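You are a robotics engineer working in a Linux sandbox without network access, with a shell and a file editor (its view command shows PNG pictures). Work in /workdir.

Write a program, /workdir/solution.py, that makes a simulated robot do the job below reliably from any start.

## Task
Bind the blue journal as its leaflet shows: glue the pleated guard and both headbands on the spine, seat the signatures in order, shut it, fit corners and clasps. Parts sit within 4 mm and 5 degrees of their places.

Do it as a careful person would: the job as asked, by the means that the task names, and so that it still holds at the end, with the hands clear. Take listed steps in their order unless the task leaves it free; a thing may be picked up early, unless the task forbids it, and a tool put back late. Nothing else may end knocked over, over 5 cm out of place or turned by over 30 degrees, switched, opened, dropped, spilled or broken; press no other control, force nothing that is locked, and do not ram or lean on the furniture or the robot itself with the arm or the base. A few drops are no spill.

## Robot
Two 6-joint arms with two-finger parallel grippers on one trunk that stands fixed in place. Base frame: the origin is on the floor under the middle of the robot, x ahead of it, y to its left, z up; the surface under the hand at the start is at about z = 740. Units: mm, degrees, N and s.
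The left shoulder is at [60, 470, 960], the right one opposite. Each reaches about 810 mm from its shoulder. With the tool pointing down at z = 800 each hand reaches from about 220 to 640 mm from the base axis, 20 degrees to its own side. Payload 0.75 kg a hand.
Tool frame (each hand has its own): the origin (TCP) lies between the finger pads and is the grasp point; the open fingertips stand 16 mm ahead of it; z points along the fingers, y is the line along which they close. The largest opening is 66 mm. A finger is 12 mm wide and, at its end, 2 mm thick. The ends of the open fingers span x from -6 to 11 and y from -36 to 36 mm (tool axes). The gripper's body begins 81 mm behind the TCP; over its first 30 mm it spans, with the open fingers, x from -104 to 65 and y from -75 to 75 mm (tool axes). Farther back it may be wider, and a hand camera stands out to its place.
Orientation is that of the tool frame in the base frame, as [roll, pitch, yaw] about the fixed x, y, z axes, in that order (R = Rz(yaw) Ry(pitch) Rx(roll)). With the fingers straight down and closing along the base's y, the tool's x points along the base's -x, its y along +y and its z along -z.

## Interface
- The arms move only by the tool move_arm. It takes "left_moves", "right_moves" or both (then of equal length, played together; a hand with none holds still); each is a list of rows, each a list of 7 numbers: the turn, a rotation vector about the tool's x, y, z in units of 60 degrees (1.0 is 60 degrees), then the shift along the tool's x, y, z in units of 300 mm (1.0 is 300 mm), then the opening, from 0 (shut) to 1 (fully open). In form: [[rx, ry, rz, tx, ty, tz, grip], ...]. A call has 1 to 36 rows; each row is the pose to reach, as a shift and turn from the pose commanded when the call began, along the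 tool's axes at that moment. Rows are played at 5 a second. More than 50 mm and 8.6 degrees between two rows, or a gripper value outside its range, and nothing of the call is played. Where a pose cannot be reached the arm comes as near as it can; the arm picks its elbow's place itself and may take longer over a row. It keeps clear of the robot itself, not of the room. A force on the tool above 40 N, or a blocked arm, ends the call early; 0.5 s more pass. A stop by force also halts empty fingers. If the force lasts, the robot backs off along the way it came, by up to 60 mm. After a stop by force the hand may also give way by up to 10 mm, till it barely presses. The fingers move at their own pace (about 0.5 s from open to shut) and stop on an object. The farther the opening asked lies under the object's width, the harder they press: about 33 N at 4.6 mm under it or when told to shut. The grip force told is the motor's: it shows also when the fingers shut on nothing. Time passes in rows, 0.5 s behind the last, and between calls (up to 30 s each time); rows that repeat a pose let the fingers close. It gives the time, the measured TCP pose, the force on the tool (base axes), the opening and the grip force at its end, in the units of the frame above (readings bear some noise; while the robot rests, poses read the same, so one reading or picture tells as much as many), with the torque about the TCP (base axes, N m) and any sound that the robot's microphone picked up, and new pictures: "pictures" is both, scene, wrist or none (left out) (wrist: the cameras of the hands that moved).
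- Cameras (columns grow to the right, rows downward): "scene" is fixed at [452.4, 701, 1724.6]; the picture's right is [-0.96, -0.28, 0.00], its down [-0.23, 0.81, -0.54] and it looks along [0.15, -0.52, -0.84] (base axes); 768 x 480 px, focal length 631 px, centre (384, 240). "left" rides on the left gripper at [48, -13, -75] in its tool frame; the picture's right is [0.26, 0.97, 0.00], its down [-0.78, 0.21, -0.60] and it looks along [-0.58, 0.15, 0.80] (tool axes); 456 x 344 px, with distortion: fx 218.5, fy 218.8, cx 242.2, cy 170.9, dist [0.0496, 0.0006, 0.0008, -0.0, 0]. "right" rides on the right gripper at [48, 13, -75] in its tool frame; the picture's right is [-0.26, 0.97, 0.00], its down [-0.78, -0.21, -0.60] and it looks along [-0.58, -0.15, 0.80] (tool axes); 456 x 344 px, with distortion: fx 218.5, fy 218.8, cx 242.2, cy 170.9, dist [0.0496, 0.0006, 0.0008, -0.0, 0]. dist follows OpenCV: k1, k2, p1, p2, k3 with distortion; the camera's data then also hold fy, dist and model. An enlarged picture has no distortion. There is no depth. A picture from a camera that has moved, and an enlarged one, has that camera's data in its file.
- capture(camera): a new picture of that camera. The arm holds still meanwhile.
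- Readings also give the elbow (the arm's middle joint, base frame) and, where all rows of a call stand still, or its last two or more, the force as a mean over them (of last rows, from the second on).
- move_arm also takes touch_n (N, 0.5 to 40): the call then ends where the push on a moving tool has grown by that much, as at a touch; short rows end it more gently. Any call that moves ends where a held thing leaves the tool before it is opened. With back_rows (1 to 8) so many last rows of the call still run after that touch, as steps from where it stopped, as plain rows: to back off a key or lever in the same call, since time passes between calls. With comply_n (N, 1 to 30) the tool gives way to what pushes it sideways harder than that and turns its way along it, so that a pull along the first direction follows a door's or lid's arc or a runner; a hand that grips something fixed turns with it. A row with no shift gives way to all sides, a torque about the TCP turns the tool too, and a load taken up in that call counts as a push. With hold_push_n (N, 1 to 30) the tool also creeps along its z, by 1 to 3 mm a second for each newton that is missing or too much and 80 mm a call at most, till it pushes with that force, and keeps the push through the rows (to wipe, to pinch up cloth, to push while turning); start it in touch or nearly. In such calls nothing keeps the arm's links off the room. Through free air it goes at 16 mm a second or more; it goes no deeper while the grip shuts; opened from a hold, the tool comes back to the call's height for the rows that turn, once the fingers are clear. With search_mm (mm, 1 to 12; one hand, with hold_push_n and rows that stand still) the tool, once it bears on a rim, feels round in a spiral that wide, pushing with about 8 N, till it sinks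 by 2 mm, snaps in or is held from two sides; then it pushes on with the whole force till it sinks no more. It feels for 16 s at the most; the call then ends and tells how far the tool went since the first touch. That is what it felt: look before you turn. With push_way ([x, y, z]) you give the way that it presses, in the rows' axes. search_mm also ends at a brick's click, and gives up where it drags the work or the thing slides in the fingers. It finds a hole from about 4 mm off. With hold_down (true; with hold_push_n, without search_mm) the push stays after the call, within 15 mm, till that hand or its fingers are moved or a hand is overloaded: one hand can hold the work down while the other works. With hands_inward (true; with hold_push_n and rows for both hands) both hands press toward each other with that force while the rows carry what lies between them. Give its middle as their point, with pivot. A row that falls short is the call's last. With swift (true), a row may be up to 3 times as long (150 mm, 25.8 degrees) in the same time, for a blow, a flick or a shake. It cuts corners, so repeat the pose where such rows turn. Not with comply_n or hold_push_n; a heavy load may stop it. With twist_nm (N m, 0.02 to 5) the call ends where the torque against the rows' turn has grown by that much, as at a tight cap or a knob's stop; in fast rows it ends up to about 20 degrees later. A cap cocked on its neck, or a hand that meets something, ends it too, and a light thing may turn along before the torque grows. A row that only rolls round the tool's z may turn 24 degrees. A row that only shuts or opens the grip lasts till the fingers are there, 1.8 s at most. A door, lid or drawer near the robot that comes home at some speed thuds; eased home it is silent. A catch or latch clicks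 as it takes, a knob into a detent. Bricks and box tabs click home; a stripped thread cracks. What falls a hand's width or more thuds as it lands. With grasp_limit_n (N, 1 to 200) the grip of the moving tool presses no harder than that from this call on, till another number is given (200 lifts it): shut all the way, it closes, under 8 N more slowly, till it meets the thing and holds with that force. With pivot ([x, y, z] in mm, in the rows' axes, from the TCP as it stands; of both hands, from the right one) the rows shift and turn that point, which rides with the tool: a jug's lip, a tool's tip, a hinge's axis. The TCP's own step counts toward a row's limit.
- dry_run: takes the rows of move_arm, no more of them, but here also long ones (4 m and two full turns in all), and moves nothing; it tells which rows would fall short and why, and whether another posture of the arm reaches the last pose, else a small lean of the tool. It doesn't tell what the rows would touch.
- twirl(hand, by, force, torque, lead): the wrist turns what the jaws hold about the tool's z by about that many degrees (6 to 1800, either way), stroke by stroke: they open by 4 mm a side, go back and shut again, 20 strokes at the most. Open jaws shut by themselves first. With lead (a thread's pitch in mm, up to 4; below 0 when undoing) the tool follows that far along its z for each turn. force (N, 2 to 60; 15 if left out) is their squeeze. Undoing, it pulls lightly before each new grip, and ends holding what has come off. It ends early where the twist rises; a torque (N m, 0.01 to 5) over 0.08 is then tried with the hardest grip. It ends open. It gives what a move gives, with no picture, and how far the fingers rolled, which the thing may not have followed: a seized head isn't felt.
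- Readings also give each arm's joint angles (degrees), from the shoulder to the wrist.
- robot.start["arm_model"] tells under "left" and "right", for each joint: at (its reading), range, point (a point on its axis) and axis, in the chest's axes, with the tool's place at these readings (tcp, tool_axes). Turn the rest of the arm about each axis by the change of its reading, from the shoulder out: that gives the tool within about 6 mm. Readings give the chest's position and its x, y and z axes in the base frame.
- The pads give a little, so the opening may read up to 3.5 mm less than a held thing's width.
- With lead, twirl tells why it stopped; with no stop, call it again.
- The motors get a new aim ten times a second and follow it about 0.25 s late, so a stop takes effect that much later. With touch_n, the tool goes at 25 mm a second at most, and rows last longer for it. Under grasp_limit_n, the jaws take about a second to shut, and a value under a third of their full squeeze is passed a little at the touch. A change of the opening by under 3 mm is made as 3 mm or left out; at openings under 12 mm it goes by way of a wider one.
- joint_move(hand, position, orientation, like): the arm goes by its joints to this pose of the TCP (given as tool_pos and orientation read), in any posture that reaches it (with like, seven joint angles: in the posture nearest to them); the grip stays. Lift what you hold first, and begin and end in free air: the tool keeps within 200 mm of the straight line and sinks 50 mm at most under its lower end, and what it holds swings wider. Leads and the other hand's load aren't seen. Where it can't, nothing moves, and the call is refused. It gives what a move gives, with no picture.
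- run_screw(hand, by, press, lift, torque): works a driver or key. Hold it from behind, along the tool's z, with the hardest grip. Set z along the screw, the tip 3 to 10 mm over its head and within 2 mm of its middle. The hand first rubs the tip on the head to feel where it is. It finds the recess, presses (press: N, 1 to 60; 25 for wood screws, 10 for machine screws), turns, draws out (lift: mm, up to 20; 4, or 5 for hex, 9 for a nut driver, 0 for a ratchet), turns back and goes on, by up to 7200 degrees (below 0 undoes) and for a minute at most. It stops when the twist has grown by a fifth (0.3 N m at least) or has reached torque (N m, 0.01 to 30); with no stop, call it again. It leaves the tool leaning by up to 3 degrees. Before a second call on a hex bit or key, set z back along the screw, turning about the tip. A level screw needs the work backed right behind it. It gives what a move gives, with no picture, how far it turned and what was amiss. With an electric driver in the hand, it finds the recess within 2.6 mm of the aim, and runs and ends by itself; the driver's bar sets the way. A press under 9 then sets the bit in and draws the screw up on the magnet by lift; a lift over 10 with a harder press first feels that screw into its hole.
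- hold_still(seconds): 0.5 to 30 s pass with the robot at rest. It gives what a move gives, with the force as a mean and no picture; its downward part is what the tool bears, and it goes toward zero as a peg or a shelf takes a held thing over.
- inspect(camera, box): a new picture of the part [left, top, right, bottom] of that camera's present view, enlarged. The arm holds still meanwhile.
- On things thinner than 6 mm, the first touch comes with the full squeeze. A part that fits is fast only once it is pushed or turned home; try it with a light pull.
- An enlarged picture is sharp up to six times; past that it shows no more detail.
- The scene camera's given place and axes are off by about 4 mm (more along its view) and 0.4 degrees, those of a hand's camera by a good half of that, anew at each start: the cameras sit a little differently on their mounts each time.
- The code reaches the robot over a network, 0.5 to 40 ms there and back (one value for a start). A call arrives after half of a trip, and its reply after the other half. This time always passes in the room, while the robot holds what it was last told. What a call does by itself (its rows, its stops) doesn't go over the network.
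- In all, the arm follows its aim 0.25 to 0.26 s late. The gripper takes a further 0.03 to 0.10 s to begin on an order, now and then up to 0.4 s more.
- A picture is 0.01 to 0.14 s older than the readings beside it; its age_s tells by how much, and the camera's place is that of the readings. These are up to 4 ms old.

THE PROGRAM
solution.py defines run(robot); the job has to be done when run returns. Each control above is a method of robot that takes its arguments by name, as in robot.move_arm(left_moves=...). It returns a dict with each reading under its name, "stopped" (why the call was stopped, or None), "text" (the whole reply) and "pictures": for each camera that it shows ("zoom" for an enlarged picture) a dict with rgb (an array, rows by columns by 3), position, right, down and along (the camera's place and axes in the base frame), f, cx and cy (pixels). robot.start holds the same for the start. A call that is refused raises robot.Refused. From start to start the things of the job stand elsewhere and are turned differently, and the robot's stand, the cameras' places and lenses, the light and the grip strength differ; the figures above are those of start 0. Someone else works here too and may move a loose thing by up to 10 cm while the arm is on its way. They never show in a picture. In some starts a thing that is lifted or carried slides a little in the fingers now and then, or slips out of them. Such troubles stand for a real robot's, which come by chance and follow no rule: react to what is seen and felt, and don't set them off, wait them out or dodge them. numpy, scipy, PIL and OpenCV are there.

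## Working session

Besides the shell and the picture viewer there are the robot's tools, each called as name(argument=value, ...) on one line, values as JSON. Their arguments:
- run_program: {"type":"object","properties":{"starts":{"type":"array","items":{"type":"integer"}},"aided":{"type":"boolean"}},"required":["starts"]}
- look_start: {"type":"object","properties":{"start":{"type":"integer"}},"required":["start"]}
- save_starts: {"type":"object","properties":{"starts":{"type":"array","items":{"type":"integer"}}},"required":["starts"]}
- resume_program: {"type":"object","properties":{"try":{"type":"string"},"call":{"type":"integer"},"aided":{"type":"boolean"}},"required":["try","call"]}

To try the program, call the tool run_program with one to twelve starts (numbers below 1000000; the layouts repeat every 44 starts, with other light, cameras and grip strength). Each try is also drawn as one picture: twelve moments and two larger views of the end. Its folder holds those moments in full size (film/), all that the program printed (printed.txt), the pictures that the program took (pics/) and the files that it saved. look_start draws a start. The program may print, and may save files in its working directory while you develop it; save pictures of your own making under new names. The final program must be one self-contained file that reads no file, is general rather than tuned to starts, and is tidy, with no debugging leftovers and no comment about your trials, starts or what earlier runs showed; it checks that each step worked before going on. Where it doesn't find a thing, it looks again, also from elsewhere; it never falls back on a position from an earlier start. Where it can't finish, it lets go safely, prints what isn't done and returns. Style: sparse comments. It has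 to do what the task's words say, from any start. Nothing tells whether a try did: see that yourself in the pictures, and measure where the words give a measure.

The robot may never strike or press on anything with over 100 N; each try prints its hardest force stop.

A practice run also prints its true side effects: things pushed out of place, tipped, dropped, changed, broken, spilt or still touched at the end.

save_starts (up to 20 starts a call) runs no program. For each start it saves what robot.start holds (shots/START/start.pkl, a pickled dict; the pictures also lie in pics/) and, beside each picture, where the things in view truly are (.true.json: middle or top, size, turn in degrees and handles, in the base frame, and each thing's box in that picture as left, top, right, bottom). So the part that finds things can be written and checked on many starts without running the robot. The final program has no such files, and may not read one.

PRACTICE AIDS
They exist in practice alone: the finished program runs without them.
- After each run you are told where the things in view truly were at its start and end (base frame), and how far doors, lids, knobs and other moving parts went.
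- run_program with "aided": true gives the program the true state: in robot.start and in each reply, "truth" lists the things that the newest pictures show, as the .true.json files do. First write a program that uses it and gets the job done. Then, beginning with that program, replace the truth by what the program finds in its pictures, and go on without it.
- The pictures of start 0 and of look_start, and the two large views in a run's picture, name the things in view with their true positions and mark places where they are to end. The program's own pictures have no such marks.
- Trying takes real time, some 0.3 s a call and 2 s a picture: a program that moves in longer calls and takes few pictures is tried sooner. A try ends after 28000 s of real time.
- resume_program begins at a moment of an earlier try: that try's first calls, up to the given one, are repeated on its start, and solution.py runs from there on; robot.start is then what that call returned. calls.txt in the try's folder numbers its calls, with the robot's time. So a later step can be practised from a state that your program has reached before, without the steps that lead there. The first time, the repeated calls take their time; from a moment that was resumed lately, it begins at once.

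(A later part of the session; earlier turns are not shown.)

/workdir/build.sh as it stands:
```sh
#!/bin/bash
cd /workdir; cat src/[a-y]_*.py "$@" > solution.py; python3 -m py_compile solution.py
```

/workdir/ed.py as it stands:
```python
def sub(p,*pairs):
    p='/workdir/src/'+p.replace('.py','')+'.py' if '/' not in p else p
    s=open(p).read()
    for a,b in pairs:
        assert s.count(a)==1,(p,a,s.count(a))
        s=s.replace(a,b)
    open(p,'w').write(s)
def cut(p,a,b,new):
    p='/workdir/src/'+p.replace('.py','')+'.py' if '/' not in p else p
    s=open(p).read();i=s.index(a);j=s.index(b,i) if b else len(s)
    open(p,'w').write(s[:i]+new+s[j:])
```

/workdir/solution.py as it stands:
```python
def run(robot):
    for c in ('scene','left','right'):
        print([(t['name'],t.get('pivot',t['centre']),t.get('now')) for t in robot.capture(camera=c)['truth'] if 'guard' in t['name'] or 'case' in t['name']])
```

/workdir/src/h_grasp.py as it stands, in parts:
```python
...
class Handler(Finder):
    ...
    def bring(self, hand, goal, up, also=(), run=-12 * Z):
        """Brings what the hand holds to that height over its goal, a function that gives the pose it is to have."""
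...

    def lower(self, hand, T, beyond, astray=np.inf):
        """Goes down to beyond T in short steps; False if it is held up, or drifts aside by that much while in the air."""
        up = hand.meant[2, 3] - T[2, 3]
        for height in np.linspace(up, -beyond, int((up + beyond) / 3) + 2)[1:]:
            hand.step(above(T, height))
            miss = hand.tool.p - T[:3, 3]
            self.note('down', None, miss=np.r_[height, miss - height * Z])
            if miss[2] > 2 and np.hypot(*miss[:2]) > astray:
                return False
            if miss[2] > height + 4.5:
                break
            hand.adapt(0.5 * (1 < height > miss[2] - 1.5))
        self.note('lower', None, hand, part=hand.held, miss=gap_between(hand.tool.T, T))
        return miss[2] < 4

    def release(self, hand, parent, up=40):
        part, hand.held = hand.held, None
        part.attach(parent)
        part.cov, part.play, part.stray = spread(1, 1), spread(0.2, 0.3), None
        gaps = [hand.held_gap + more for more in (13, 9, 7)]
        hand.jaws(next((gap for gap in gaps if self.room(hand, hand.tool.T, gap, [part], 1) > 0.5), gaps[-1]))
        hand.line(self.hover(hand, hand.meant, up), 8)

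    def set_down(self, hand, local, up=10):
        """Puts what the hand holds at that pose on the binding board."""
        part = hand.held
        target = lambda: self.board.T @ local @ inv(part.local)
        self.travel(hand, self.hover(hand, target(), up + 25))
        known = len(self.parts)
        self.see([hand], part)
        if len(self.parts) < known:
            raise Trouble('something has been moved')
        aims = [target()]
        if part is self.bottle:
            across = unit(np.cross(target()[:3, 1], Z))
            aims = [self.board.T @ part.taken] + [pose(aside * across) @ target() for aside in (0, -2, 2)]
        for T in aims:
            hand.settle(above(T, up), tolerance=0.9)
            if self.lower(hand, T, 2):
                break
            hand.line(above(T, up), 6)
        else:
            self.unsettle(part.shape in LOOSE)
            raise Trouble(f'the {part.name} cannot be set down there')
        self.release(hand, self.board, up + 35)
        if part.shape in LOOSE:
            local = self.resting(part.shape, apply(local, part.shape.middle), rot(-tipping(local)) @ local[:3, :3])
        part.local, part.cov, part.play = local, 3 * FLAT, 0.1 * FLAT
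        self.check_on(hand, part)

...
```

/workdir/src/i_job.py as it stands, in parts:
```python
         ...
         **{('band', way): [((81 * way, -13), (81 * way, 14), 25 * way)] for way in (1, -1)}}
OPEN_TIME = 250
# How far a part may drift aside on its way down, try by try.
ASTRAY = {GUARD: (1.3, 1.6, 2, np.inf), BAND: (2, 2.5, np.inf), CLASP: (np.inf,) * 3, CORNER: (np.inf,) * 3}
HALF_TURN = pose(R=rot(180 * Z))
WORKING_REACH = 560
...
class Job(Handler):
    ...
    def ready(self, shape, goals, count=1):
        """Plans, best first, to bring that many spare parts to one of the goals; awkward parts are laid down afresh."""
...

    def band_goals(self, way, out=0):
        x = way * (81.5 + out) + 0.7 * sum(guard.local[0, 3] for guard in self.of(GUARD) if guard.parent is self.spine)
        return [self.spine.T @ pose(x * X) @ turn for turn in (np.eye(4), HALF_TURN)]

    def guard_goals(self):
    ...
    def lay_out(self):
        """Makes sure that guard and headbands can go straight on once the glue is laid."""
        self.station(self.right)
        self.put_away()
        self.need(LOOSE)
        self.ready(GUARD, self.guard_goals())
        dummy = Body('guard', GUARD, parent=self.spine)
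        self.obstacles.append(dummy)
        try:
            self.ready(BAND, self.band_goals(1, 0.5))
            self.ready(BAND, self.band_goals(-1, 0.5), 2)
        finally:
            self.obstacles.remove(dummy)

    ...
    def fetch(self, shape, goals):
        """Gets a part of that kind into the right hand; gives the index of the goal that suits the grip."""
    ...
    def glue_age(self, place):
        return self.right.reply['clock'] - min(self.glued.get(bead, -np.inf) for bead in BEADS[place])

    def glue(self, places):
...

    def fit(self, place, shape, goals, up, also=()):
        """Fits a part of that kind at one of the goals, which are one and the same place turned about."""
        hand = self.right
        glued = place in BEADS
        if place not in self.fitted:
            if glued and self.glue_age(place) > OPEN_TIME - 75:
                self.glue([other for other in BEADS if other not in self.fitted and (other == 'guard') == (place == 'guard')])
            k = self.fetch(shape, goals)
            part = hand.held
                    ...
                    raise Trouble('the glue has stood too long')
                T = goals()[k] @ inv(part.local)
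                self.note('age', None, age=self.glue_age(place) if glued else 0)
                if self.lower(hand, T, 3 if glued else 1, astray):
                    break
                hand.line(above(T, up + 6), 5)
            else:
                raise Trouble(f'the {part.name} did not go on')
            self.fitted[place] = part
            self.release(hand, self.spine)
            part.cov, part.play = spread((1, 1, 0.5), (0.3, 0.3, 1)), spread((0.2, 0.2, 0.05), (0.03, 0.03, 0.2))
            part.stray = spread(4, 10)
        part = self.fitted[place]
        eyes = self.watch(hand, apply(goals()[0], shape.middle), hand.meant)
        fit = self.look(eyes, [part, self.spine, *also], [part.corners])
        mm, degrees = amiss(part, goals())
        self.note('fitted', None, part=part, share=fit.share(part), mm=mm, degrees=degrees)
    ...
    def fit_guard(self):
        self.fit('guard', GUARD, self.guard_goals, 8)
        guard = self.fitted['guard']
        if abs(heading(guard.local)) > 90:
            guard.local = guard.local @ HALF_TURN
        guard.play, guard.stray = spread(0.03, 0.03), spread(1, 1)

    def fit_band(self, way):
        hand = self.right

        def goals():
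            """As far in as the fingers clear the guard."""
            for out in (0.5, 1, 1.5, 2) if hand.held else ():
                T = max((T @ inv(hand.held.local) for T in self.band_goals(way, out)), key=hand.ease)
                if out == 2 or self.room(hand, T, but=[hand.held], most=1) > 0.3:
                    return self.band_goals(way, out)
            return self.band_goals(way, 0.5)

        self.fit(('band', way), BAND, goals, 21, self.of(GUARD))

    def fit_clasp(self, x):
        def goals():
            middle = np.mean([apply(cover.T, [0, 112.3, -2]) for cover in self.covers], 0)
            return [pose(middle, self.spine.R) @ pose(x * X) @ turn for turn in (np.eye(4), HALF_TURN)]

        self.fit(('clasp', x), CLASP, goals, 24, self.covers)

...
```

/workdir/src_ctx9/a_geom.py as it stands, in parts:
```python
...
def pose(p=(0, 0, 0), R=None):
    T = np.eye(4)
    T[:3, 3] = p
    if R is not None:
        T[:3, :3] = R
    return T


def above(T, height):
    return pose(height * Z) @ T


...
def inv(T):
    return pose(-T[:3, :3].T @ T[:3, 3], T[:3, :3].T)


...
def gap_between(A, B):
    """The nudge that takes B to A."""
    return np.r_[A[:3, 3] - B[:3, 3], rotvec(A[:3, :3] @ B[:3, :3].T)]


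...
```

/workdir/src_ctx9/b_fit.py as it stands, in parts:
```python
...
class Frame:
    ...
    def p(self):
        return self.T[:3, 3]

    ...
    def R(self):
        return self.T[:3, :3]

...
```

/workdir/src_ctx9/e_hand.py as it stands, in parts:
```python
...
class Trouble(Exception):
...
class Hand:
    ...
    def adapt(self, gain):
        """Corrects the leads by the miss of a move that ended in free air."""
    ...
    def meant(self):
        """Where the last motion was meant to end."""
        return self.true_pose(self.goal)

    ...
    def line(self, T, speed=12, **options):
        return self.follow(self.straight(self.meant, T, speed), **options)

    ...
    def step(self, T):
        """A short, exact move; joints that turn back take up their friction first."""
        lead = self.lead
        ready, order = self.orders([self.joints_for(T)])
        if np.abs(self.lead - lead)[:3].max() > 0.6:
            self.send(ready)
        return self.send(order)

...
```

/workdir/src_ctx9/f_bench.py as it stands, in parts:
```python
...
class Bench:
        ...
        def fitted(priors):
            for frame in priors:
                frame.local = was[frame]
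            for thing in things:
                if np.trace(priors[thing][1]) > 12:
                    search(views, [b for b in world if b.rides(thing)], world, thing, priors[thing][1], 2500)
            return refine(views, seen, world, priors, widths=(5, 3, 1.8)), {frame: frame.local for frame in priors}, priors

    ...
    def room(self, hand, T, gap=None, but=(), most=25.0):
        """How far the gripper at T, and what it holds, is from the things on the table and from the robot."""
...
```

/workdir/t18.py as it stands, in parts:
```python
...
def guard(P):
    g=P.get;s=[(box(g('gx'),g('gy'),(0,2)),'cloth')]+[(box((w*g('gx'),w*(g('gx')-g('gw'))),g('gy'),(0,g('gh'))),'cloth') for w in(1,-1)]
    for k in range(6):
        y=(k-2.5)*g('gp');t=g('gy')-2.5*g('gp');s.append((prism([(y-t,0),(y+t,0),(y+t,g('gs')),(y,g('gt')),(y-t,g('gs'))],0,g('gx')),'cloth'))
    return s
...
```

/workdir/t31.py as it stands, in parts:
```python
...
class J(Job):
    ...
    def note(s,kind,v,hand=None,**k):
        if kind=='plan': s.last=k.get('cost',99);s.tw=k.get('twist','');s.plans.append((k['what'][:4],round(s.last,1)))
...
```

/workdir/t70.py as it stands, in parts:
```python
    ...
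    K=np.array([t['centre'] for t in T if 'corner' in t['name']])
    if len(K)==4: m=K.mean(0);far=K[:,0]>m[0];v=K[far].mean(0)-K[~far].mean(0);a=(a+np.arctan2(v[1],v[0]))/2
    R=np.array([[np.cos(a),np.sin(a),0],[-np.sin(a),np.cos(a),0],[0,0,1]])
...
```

View /workdir/v/m.png

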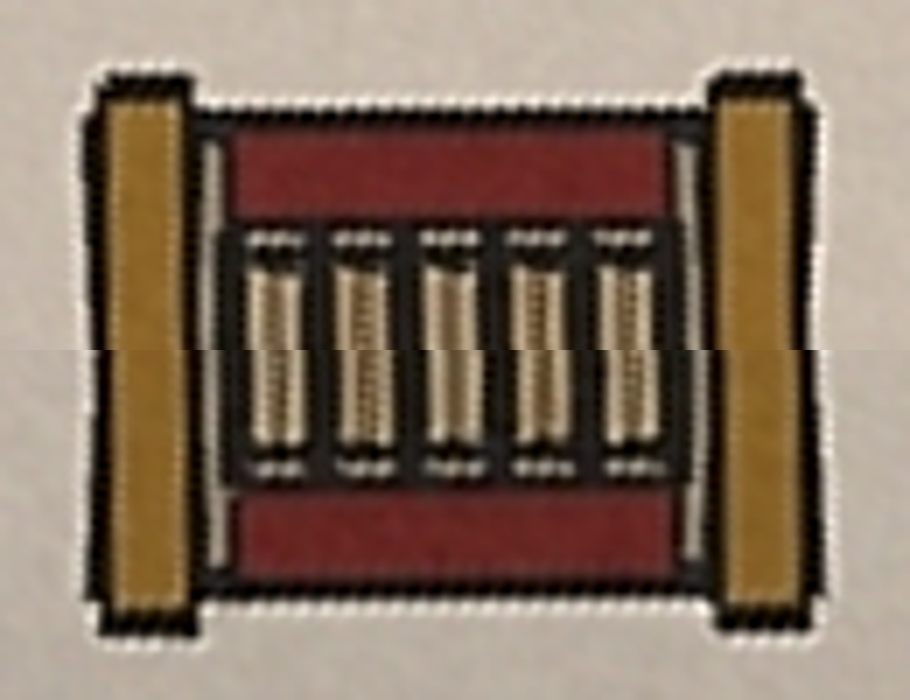

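```bash
cd /workdir; for s in 49 61 72 45 55 75 48 62 64 65; do echo -n "$s: "; ./lg $s 'plan.*headband|take.*headband' 200 '^== 4' '^== 6' | sed -E 's/.*cost=([0-9.]+).*slants=(\[[^]]*\]) at=(\[[^]]*\]).*/\1 \2\3;/; s/.*take end=\[([^ ]* [^ ]* [^ ]*).*/TAKE(\1)/' | tr '\n' ' '; echo; done; cat t31.py; sed -n 38,56p src/h_grasp.py
```

```text
49: 8.30 [15.0 15.0][-4.0 0 13.0]; 8.62 [20.0 20.0][4.0 0 15.0]; TAKE(-0.6 0.2 0.2) 3 [10.0 10.0][-2.0 0 10.0]; TAKE(1.4 0.3 1.6) 
61: 36.30 [20.0 20.0][-4.0 0 15.0]; 24.81 [20.0 20.0][-4.0 0 15.0]; TAKE(-0.1 -0.2 0.2) 3.30 [10.0 10.0][2.0 0 10.0]; TAKE(0.2 0.1 0.5) 
72: 10.15 [20.0 20.0][4.0 0 15.0]; 9.95 [20.0 20.0][4.0 0 15.0]; TAKE(-0.7 -0.5 0.2) 3.96 [15.0 15.0][-2.0 0 10.0]; TAKE(0.1 0.6 0.7) 
45: 10.77 [20.0 20.0][-4.0 0 15.0]; 10.77 [20.0 20.0][4.0 0 15.0]; TAKE(-1.4 -0.2 -0.4) 4.76 [10.0 10.0][0 0 10.0]; TAKE(-0.1 -0.2 0.3) 
55: 11.02 [15.0 15.0][4.0 0 15.0]; 8.89 [15.0 15.0][4.0 0 15.0]; TAKE(0.6 0.1 1.0) 4.56 [5.0 5.0][4.0 0 10.0]; TAKE(0 -0.2 0.8) 
75: 15.70 [30.0 30.0][4.0 0 15.0]; 15.69 [30.0 30.0][4.0 0 15.0]; TAKE(2.0 -0.5 1.6) 3.15 [10.0 10.0][-2.0 0 10.0]; TAKE(0.2 -0.1 0.6) 
48: 
62: 9.18 [15.0 15.0][4.0 0 15.0]; 13.11 [15.0 15.0][-4.0 0 15.0]; TAKE(0.1 0.5 0.4) 3.45 [5.0 5.0][2.0 0 10.0]; TAKE(-0.7 -0.4 0.5) 
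64: 
65: 8.96 [15.0 15.0][-4.0 0 15.0]; 14.20 [20.0 20.0][4.0 0 15.0]; TAKE(0.2 0.4 0.8) 2.95 [10.0 10.0][-2.0 0 10.0]; TAKE(0 0.2 -0.1) 
# offline plan feasibility on all shown layouts (no robot)
exec(open('/workdir/off.py').read())
class J(Job):
    def survey(s,shapes=LOOSE):
        for p in s.gone:
            if p.shape in shapes or 1:
                T=inv(s.board.T)@p.was;m=apply(T,p.shape.middle)
                R=rot(-tipping(T))@T[:3,:3]
                p.local=s.resting(p.shape,m,R);s.parts.append(p);s.out.append('refind')
        s.gone=[]
    def doubt(s,p): s.parts.remove(p);p.was=p.T;s.gone.append(p)
    def drag(s,goal):
        rides=[p for p in s.parts if p.shape in LOOSE and p.corners[:,2].min()>LEVEL+DECK-1.5]
        s.unsettle();s.board.T=goal;s.out.append('drag')
        for p in rides: p.was=p.T
    def take(s,h,p,g,*a): s.cur=p;s.h=h
    def set_down(s,h,local,up=10): s.cur.local=s.resting(s.cur.shape,apply(local,s.cur.shape.middle),rot(-tipping(local))@local[:3,:3]);s.out.append(f"{h.name[0]}:{s.cur.name[:4]}({s.last:.0f}{s.tw and 'tw'}){'' if local[2,2]>.9 else 'side'}")
    def see(s,*a,**k): pass
    def place_for(s,h): return next(s.free_places(h,s.cur,UPRIGHT))
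    def note(s,kind,v,hand=None,**k):
        if kind=='plan': s.last=k.get('cost',99);s.tw=k.get('twist','');s.plans.append((k['what'][:4],round(s.last,1)))
for n in map(int,sys.argv[1:]):
    c,th=things(n);b=J(R(n));b.gone=[];b.out=[];b.plans=[];b.board.T=b.table.T=pose(c);t0=time.time()
    for t in th:
        for key,sh in(('guard',GUARD),('headband',BAND),('clasp',CLASP)):
            if key in t['name']:
                R0=rot((t['yaw']+90)*Z)
                b.add(LOOSE[sh][0],sh,b.resting(sh,np.array(t['centre'])-c,R0@ON_SIDE if t.get('tilt',0)>60 else R0),FLAT)
    try:
        b.tidy();b.station(b.right);b.survey();b.need=lambda sh:b.survey();b.plans=[];b.lay_out();k=[p for p in b.plans]
        b.plans=[];b.ready(CLASP,[b.spine.T@pose([32,0,112])@t for t in(np.eye(4),HALF_TURN)],2)
        k=k[-5:]+b.plans[-2:];b.plans=[];b.covers[0].local=b.hinge(b.covers[0])@pose(R=rot(90*X));b.ready(CORNER,[b.covers[0].T@pose([85,112,-2],rot(-90*X))],1);print(n,*b.out,'|',*[f'{a}{c}' for a,c in k+b.plans[-4:]],f'{time.time()-t0:.0f}s')
    except Trouble as e: print(n,*b.out,'FAIL',e,b.plans)
    def plan(self, hand, part, goals, holds=None, lift=25, yielding=(), twist=0):
        """The best Plan to take the part and bring it to one of the goals (given by its index); its cost is inf if there is none.

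        With a twist, the fingers come turned by that much; they swing the part round as they shut, or hold it askew."""
        options = []
        for hold in holds or HOLDS[part.shape]:
            start = nudge(part.T @ pose(hold.point), np.r_[0, 0, 0, twist * Z]) @ inv(pose(hold.point))
            across = unit(np.cross(hold.axis, Z if abs(hold.axis[2]) < 0.5 else X))
            for z in (rot(turn * hold.axis) @ across for turn in range(0, 360, 5)):
                for y in (hold.axis, -hold.axis) if start[2, :3] @ z < -0.45 else ():
                    G = pinching(hold.point, np.c_[np.cross(y, z), y, z])
                    first = min(hand.ease(over(start @ G, up)) for up in (0, lift))
                    for k, goal in enumerate(goals) if first > 2 else ():
                        ease = min(first, *(hand.ease(above(goal @ G, up)) for up in (0, lift))) if slant(goal @ G) < 63 else 0
                        if ease > 2:
                            pick = (slant(start @ G) / 25) ** 2
                            cost = pick + (slant(goal @ G) / 25) ** 2 + 80 / ease + hold.cost
                            options.append((cost, pick + 80 / first, start @ G, G, hold.width, k))
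        best = Plan(np.inf, None, None, np.inf)sed: can't read /workdir/runs/050_start64/log.txt: No such file or directory
```

```bash
cd /workdir && for s in 45 64 55 62 72 61; do echo "--- $s"; sed -n '/^== 12/,$p' runs/047_start$s/log.txt | grep -E 'square|pressed|fitted.*clasp|drag|Trouble|^== (13|16|20)' | sed -E 's/share=[0-9.]+ //; s/ est=.*true=/ true=/; s/ call [0-9]+//; s/ cpu.*//' | cut -c1-130; done
```

```text
--- 45
== 13 squaring the boards clock 1016
  square angles=[90.0 88.9] true [89.9, 89.3]
  pressed miss=[0.9 -1.4 -1.1 -0.0 -0.1 -0.4] gap=52.90
  square angles=[89.8 91.8] true [89.8, 92.0]
  pressed miss=[0.5 -0.5 -2.0 0.1 -0.1 -0.2] gap=53.30
  square angles=[90.6 91.0] true [90.4, 91.4]
  fitted mm=0.99 degrees=0.51 what=clasp true=[420.0 -2.0 879.0]y93T0 true [90.4, 91.4]
  fitted mm=0.91 degrees=0.33 what=clasp true=[356.0 -4.0 879.0]y92T0 true [90.4, 91.4]
== 16 a corner clock 1273
== 20 the last squaring of the boards clock 1521
  square angles=[89.6 91.5] true [89.9, 91.8]
  pressed miss=[-0.3 -0.6 -2.6 -0.1 0.1 0.0] gap=52.90
  square angles=[90.4 91.6] true [90.9, 91.6]
  pressed miss=[1.1 -0.8 -1.6 -0.2 -0.1 -0.2] gap=52.90
  square angles=[90.4 91.6] true [91.1, 91.5]
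  drag miss=[1.4 -0.8 -0.0 -0.0 -0.0 0.1] p=[495.7 68.5 774.0]
--- 64
== 13 squaring the boards clock 1216
  square angles=[89.8 89.7] true [89.7, 90.0]
  fitted mm=0.96 degrees=0.86 what=clasp true=[420.0 4.0 879.0]y92T0 true [89.7, 90.6]
  fitted mm=0.74 degrees=0.76 what=clasp true=[356.0 3.0 879.0]y92T0 true [89.2, 91.1]
== 16 a corner clock 1363
Trouble: the right arm fell short on its way
== 16 a corner clock 1388
Trouble: the corner does not sit right
== 20 the last squaring of the boards clock 1734
  square angles=[89.3 90.5] true [88.1, 91.8]
  pressed miss=[0.1 -1.2 -4.3 -0.3 -0.0 0.0] gap=53.10
  square angles=[90.0 90.4] true [89.1, 91.9]
  drag miss=[1.2 -1.3 0.0 0.0 -0.0 0.1] p=[505.8 162.1 774.0]
--- 55
  drag miss=[0.3 -0.4 0.0 0.0 0.0 -0.0] p=[441.7 -60.3 774.0]
== 13 squaring the boards clock 1159
  square angles=[89.6 90.3] true [89.5, 90.6]
  pressed miss=[0.9 -0.5 -1.4 0.0 -0.1 -0.4] gap=52.80
  square angles=[91.1 90.3] true [91.1, 90.6]
  fitted mm=2.01 degrees=0.64 what=clasp true=[465.0 -61.0 879.0]y91T0 true [91.1, 91.5]
  fitted mm=0.87 degrees=0.49 what=clasp true=[401.0 -63.0 879.0]y90T0 true [91.0, 91.7]
== 16 a corner clock 1349
== 20 the last squaring of the boards clock 1612
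  square angles=[90.2 90.1] true [90.4, 90.3]
  pressed miss=[0.4 -0.8 -0.7 -0.2 0.1 -0.2] gap=52.50
  square angles=[90.0 91.5] true [91.9, 89.9]
  drag miss=[1.5 -0.5 0.0 0.0 -0.0 0.1] p=[557.9 122.4 774.0]
--- 62
  drag miss=[0.1 0.2 0.0 0.0 0.0 -0.0] p=[444.0 -62.1 774.0]
== 13 squaring the boards clock 1184
  square angles=[89.0 90.0] true [88.9, 90.2]
  pressed miss=[-0.1 -0.8 -1.4 -0.1 0.1 0.1] gap=53.00
  square angles=[91.5 89.9] true [91.4, 90.2]
  fitted mm=1.00 degrees=0.74 what=clasp true=[470.0 -61.0 879.0]y90T0 true [91.4, 89.9]
  fitted mm=0.68 degrees=0.46 what=clasp true=[404.0 -60.0 879.0]y90T0 true [91.4, 89.9]
== 16 a corner clock 1365
== 20 the last squaring of the boards clock 1607
  square angles=[90.7 90.1] true [91.1, 90.1]
  pressed miss=[-1.1 -0.4 -0.9 -0.1 0.2 -0.2] gap=53.00
  square angles=[90.7 90.2] true [91.1, 90.1]
  drag miss=[0.0 4.8 -0.0 -0.0 0.0 -0.1] p=[559.0 121.1 774.0]
--- 72
  drag miss=[0.1 -1.4 0.0 0.0 0.0 -0.1] p=[434.4 -54.9 774.0]
== 13 squaring the boards clock 1176
  square angles=[89.8 89.9] true [89.7, 90.2]
  fitted mm=1.10 degrees=0.75 what=clasp true=[468.0 -53.0 879.0]y-89T0 true [89.6, 90.9]
  fitted mm=0.88 degrees=0.70 what=clasp true=[405.0 -52.0 879.0]y90T0 true [89.4, 91.2]
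== 16 a corner clock 1314
== 20 the last squaring of the boards clock 1608
  square angles=[87.9 91.7] true [88.1, 91.6]
  pressed miss=[-0.1 0.5 -1.0 0.0 -0.3 0.1] gap=52.40
  square angles=[90.0 91.6] true [90.5, 91.2]
  pressed miss=[-0.2 0.1 0.1 0.0 -0.3 0.1] gap=52.40
  square angles=[90.2 91.6] true [90.7, 91.1]
  drag miss=[1.4 -2.2 0.0 0.0 0.0 0.0] p=[550.8 15.6 774.0]
--- 61
== 13 squaring the boards clock 983
  square angles=[90.2 89.3] true [90.1, 89.8]
  pressed miss=[0.5 -0.1 -0.6 0.0 -0.1 -0.3] gap=52.80
  square angles=[91.0 89.4] true [91.0, 89.8]
  fitted mm=0.91 degrees=0.42 what=clasp true=[420.0 5.0 879.0]y90T0 true [91.0, 89.8]
  fitted mm=0.41 degrees=0.75 what=clasp true=[356.0 4.0 879.0]y-90T0 true [90.7, 90.0]
== 16 a corner clock 1172
== 20 the last squaring of the boards clock 1447
  square angles=[89.9 90.3] true [89.8, 90.9]
  pressed miss=[0.1 -0.2 0.4 -0.0 -0.0 0.0] gap=53.00
  square angles=[90.4 90.0] true [90.1, 90.7]
  drag miss=[0.4 -0.1 -0.0 0.0 0.0 0.1] p=[500.4 12.4 774.0]
```

```bash
cd /workdir && cat > e9.py <<'EOF'
from ed import *
cut('h_grasp', "    def lower(self, hand, T, beyond", "    def release(self", '''    def lower(self, hand, T, end):
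        """Goes down in short steps to that height over T; False if it is held up on the way."""
        up = hand.meant[2, 3] - T[2, 3]
        for height in np.linspace(up, end, int((up - end) / 3) + 2)[1:]:
            hand.step(above(T, height))
            lag = hand.tool.p[2] - hand.meant[2, 3]
            self.note('down', None, miss=np.r_[height, hand.tool.p - hand.meant[:3, 3]])
            if lag > 4.5:
                break
            hand.adapt(0.5 * (height > 1 and lag < 1.5))
        self.note('lower', None, hand, part=hand.held, miss=gap_between(hand.tool.T, T))
        return hand.tool.p[2] - T[2, 3] < max(end, 0) + 4

    def edge_over(self, hand, T):
        """Moves sideways, just above the glue, till the hand is over T; gives how far it is still off."""
        for tries_left in (3, 2, 1, 0):
            miss = T[:3, 3] - hand.tool.p
            self.note('down', None, miss=np.r_[tries_left, -miss])
            if np.hypot(*miss[:2]) < 0.8 or miss[2] > -0.3 or not tries_left:
                return np.hypot(*miss[:2]) * (miss[2] < -0.3)
            hand.step(pose(miss * [1, 1, 0]) @ hand.meant)

''')
sub('h_grasp', ("if self.lower(hand, T, 2):", "if self.lower(hand, T, -2):"))
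sub('i_job', ("""# How far a part may drift aside on its way down, try by try.
ASTRAY = {GUARD: (1.3, 1.6, 2, np.inf), BAND: (2, 2.5, np.inf), CLASP: (np.inf,) * 3, CORNER: (np.inf,) * 3}
""", ""), ("""    def band_goals(self, way, out=0):
        x = way * (81.5 + out) + 0.7 * sum(guard.local[0, 3] for guard in self.of(GUARD) if guard.parent is self.spine)
        return [self.spine.T @ pose(x * X) @ turn for turn in (np.eye(4), HALF_TURN)]
""", """    def band_goals(self, way, up=0):
        \"\"\"A headband stands against the guard's end.\"\"\"
        x = 79.7 + max(way * sum(guard.local[0, 3] for guard in self.of(GUARD) if guard.parent is self.spine), 0)
        return [self.spine.T @ pose([way * x, 0, up]) @ turn for turn in (np.eye(4), HALF_TURN)]
"""), ("""            self.ready(BAND, self.band_goals(1, 0.5))
            self.ready(BAND, self.band_goals(-1, 0.5), 2)
""", """            self.ready(BAND, self.band_goals(1, BAND_DROP[1]))
            self.ready(BAND, self.band_goals(-1, BAND_DROP[-1]), 2)
"""), ("OPEN_TIME = 250\n", """OPEN_TIME = 250
# How far over its place a headband is at most meant to be let go, for the fingers to clear the guard.
BAND_DROP = {1: 5.5, -1: 3}
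"""))
cut('i_job', "    def fit(self, place, shape, goals, up, also=()):", "            self.fitted[place] = part", '''    def fit(self, place, shape, goals, up, also=(), drop=lambda: 0, aside=0):
        """Fits a part of that kind at one of the goals, which are one and the same place turned about.

        It comes down from up, that far aside along the spine, and drops the last bit; so it lies flat when the glue takes."""
        hand = self.right
        glued = place in BEADS
        if place not in self.fitted:
            if glued and self.glue_age(place) > OPEN_TIME - 75:
                self.glue([other for other in BEADS if other not in self.fitted and (other == 'guard') == (place == 'guard')])
            k = self.fetch(shape, lambda: [above(T, drop()) for T in goals()])
            part, beside = hand.held, pose(aside * self.spine.R[:, 0])
            for slack in (1.3, 1.8, np.inf):
                self.bring(hand, lambda: beside @ goals()[k], up, also)
                if glued and self.glue_age(place) > OPEN_TIME:
                    raise Trouble('the glue has stood too long')
                T = goals()[k] @ inv(part.local)
                self.note('age', None, age=self.glue_age(place) if glued else 0, drop=drop())
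                if self.lower(hand, beside @ T, drop()) and (not glued or self.edge_over(hand, T) < slack):
                    break
                hand.line(above(beside @ T, up + 6), 5)
            else:
                raise Trouble(f'the {part.name} did not go on')
            self.note('letgo', None, part=part, miss=gap_between(hand.tool.T, T))
            self.spine.cov = self.spine.cov + FLAT * bool(aside)
''')
cut('i_job', "    def fit_band(self, way):", "    def fit_clasp", '''    def fit_band(self, way):
        hand = self.right

        def drop():
            """As low as the fingers clear the guard."""
            for up in np.arange(2, 8, 0.5) if hand.held and hand.held.shape is BAND else ():
                T = max((T @ inv(hand.held.local) for T in self.band_goals(way, up)), key=hand.ease)
                if self.room(hand, pose(0.7 * way * self.spine.R[:, 0]) @ T, but=[hand.held], most=1) > 0.1 or up > 7:
                    return up
            return BAND_DROP[way]

        self.fit(('band', way), BAND, lambda: self.band_goals(way), 21, self.of(GUARD), drop, 2.5 * way)

''')
sub('i_job', ("self.fit('guard', GUARD, self.guard_goals, 8)", "self.fit('guard', GUARD, self.guard_goals, 9, drop=lambda: 2.5)"))
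EOF
python3 e9.py; ./build.sh dbg.py; grep -n "def clearance" -A22 src/b_fit.py src/a_geom.py | cut -d- -f3- | head -40; export OMP_NUM_THREADS=1; (python3 t31.py 5 17 28 1 > o.txt &  python3 t31.py 11 31 4 20 > o1.txt; wait); cat o.txt o1.txt
```

```text
src/b_fit.py:134:def clearance(these, those, most=25.0):
    """The least distance between two lists of (shape, pose), up to most."""
    for a, A in these:
        back = inv(A)
        for b, B in those:
            D = back @ B
            centre = apply(D, b.middle)
            if np.linalg.norm(np.maximum(a.low - centre, centre - a.high).clip(0)) < b.radius + most:
                most = b.distance(apply(inv(D), a.probes), most)
                most = a.distance(apply(D, b.probes), most) if b is not TABLE else most
            if most < -1:
                return most
    return most


class View:
    """A picture without distortion, taken from a camera frame."""

    def __init__(self, picture, camera):
        self.camera, self.f = camera, picture['f']
        self.centre = np.array([picture['cx'], picture['cy']]) - 0.5
        self.rgb = np.ascontiguousarray(picture['rgb'])
        self.size = np.array(self.rgb.shape[1::-1])
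5 l:plea(10) drag refind | plea2.6 head11.6 head8.6 head7.5 head4.1 clas3.2 clas3.2 corn8.1 corn8.5 corn8.5 corn10.3 21s
17 r:head(2) drag refind r:head(4) | head4.2 head19.4 head4.2 head4.2 head4.3 clas3.8 clas3.8 corn9.8 corn9.8 corn14.3 corn11.2 10s
28 drag refind refind r:plea(16tw) r:head(8) | plea2.5 head14.0 head8.4 head8.7 head4.0 clas3.0 clas3.0 corn7.3 corn11.4 corn7.3 corn99 12s
1 r:head(2) r:head(2) drag | plea3.0 head9.9 head9.9 head4.2 head5.2 clas3.8 clas3.8 corn9.8 corn9.8 corn14.3 corn11.2 9s
11 drag refind r:head(2) r:head(13) | head5.5 head18.8 head13.3 head5.5 head4.0 clas3.0 clas3.0 corn7.3 corn11.4 corn7.3 corn99 17s
31 r:head(3)side r:head(2) drag r:head(21) | head99 head7.1 head21.2 head4.2 head7.1 clas3.8 clas3.8 corn9.8 corn9.8 corn14.3 corn11.2 26s
4 r:clas(2) drag r:head(2) | head9.4 head4.2 head2.4 head4.2 head4.2 clas3.8 clas5.2 corn9.8 corn9.8 corn14.3 corn11.2 13s
20 drag refind r:head(14)side r:head(9) | head4.2 head99 head9.2 head4.2 head4.2 clas3.8 clas3.8 corn9.8 corn9.8 corn14.3 corn11.2 21s
```

```bash
cd /workdir && sed -i "s/    if len(K)==4:/    if len(K)==4 and K[:,2].min()>850:/" t70.py && echo 'LAST[0]=5' > x.py && ./build.sh dbg.py x.py
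```

```text
(no output)
```

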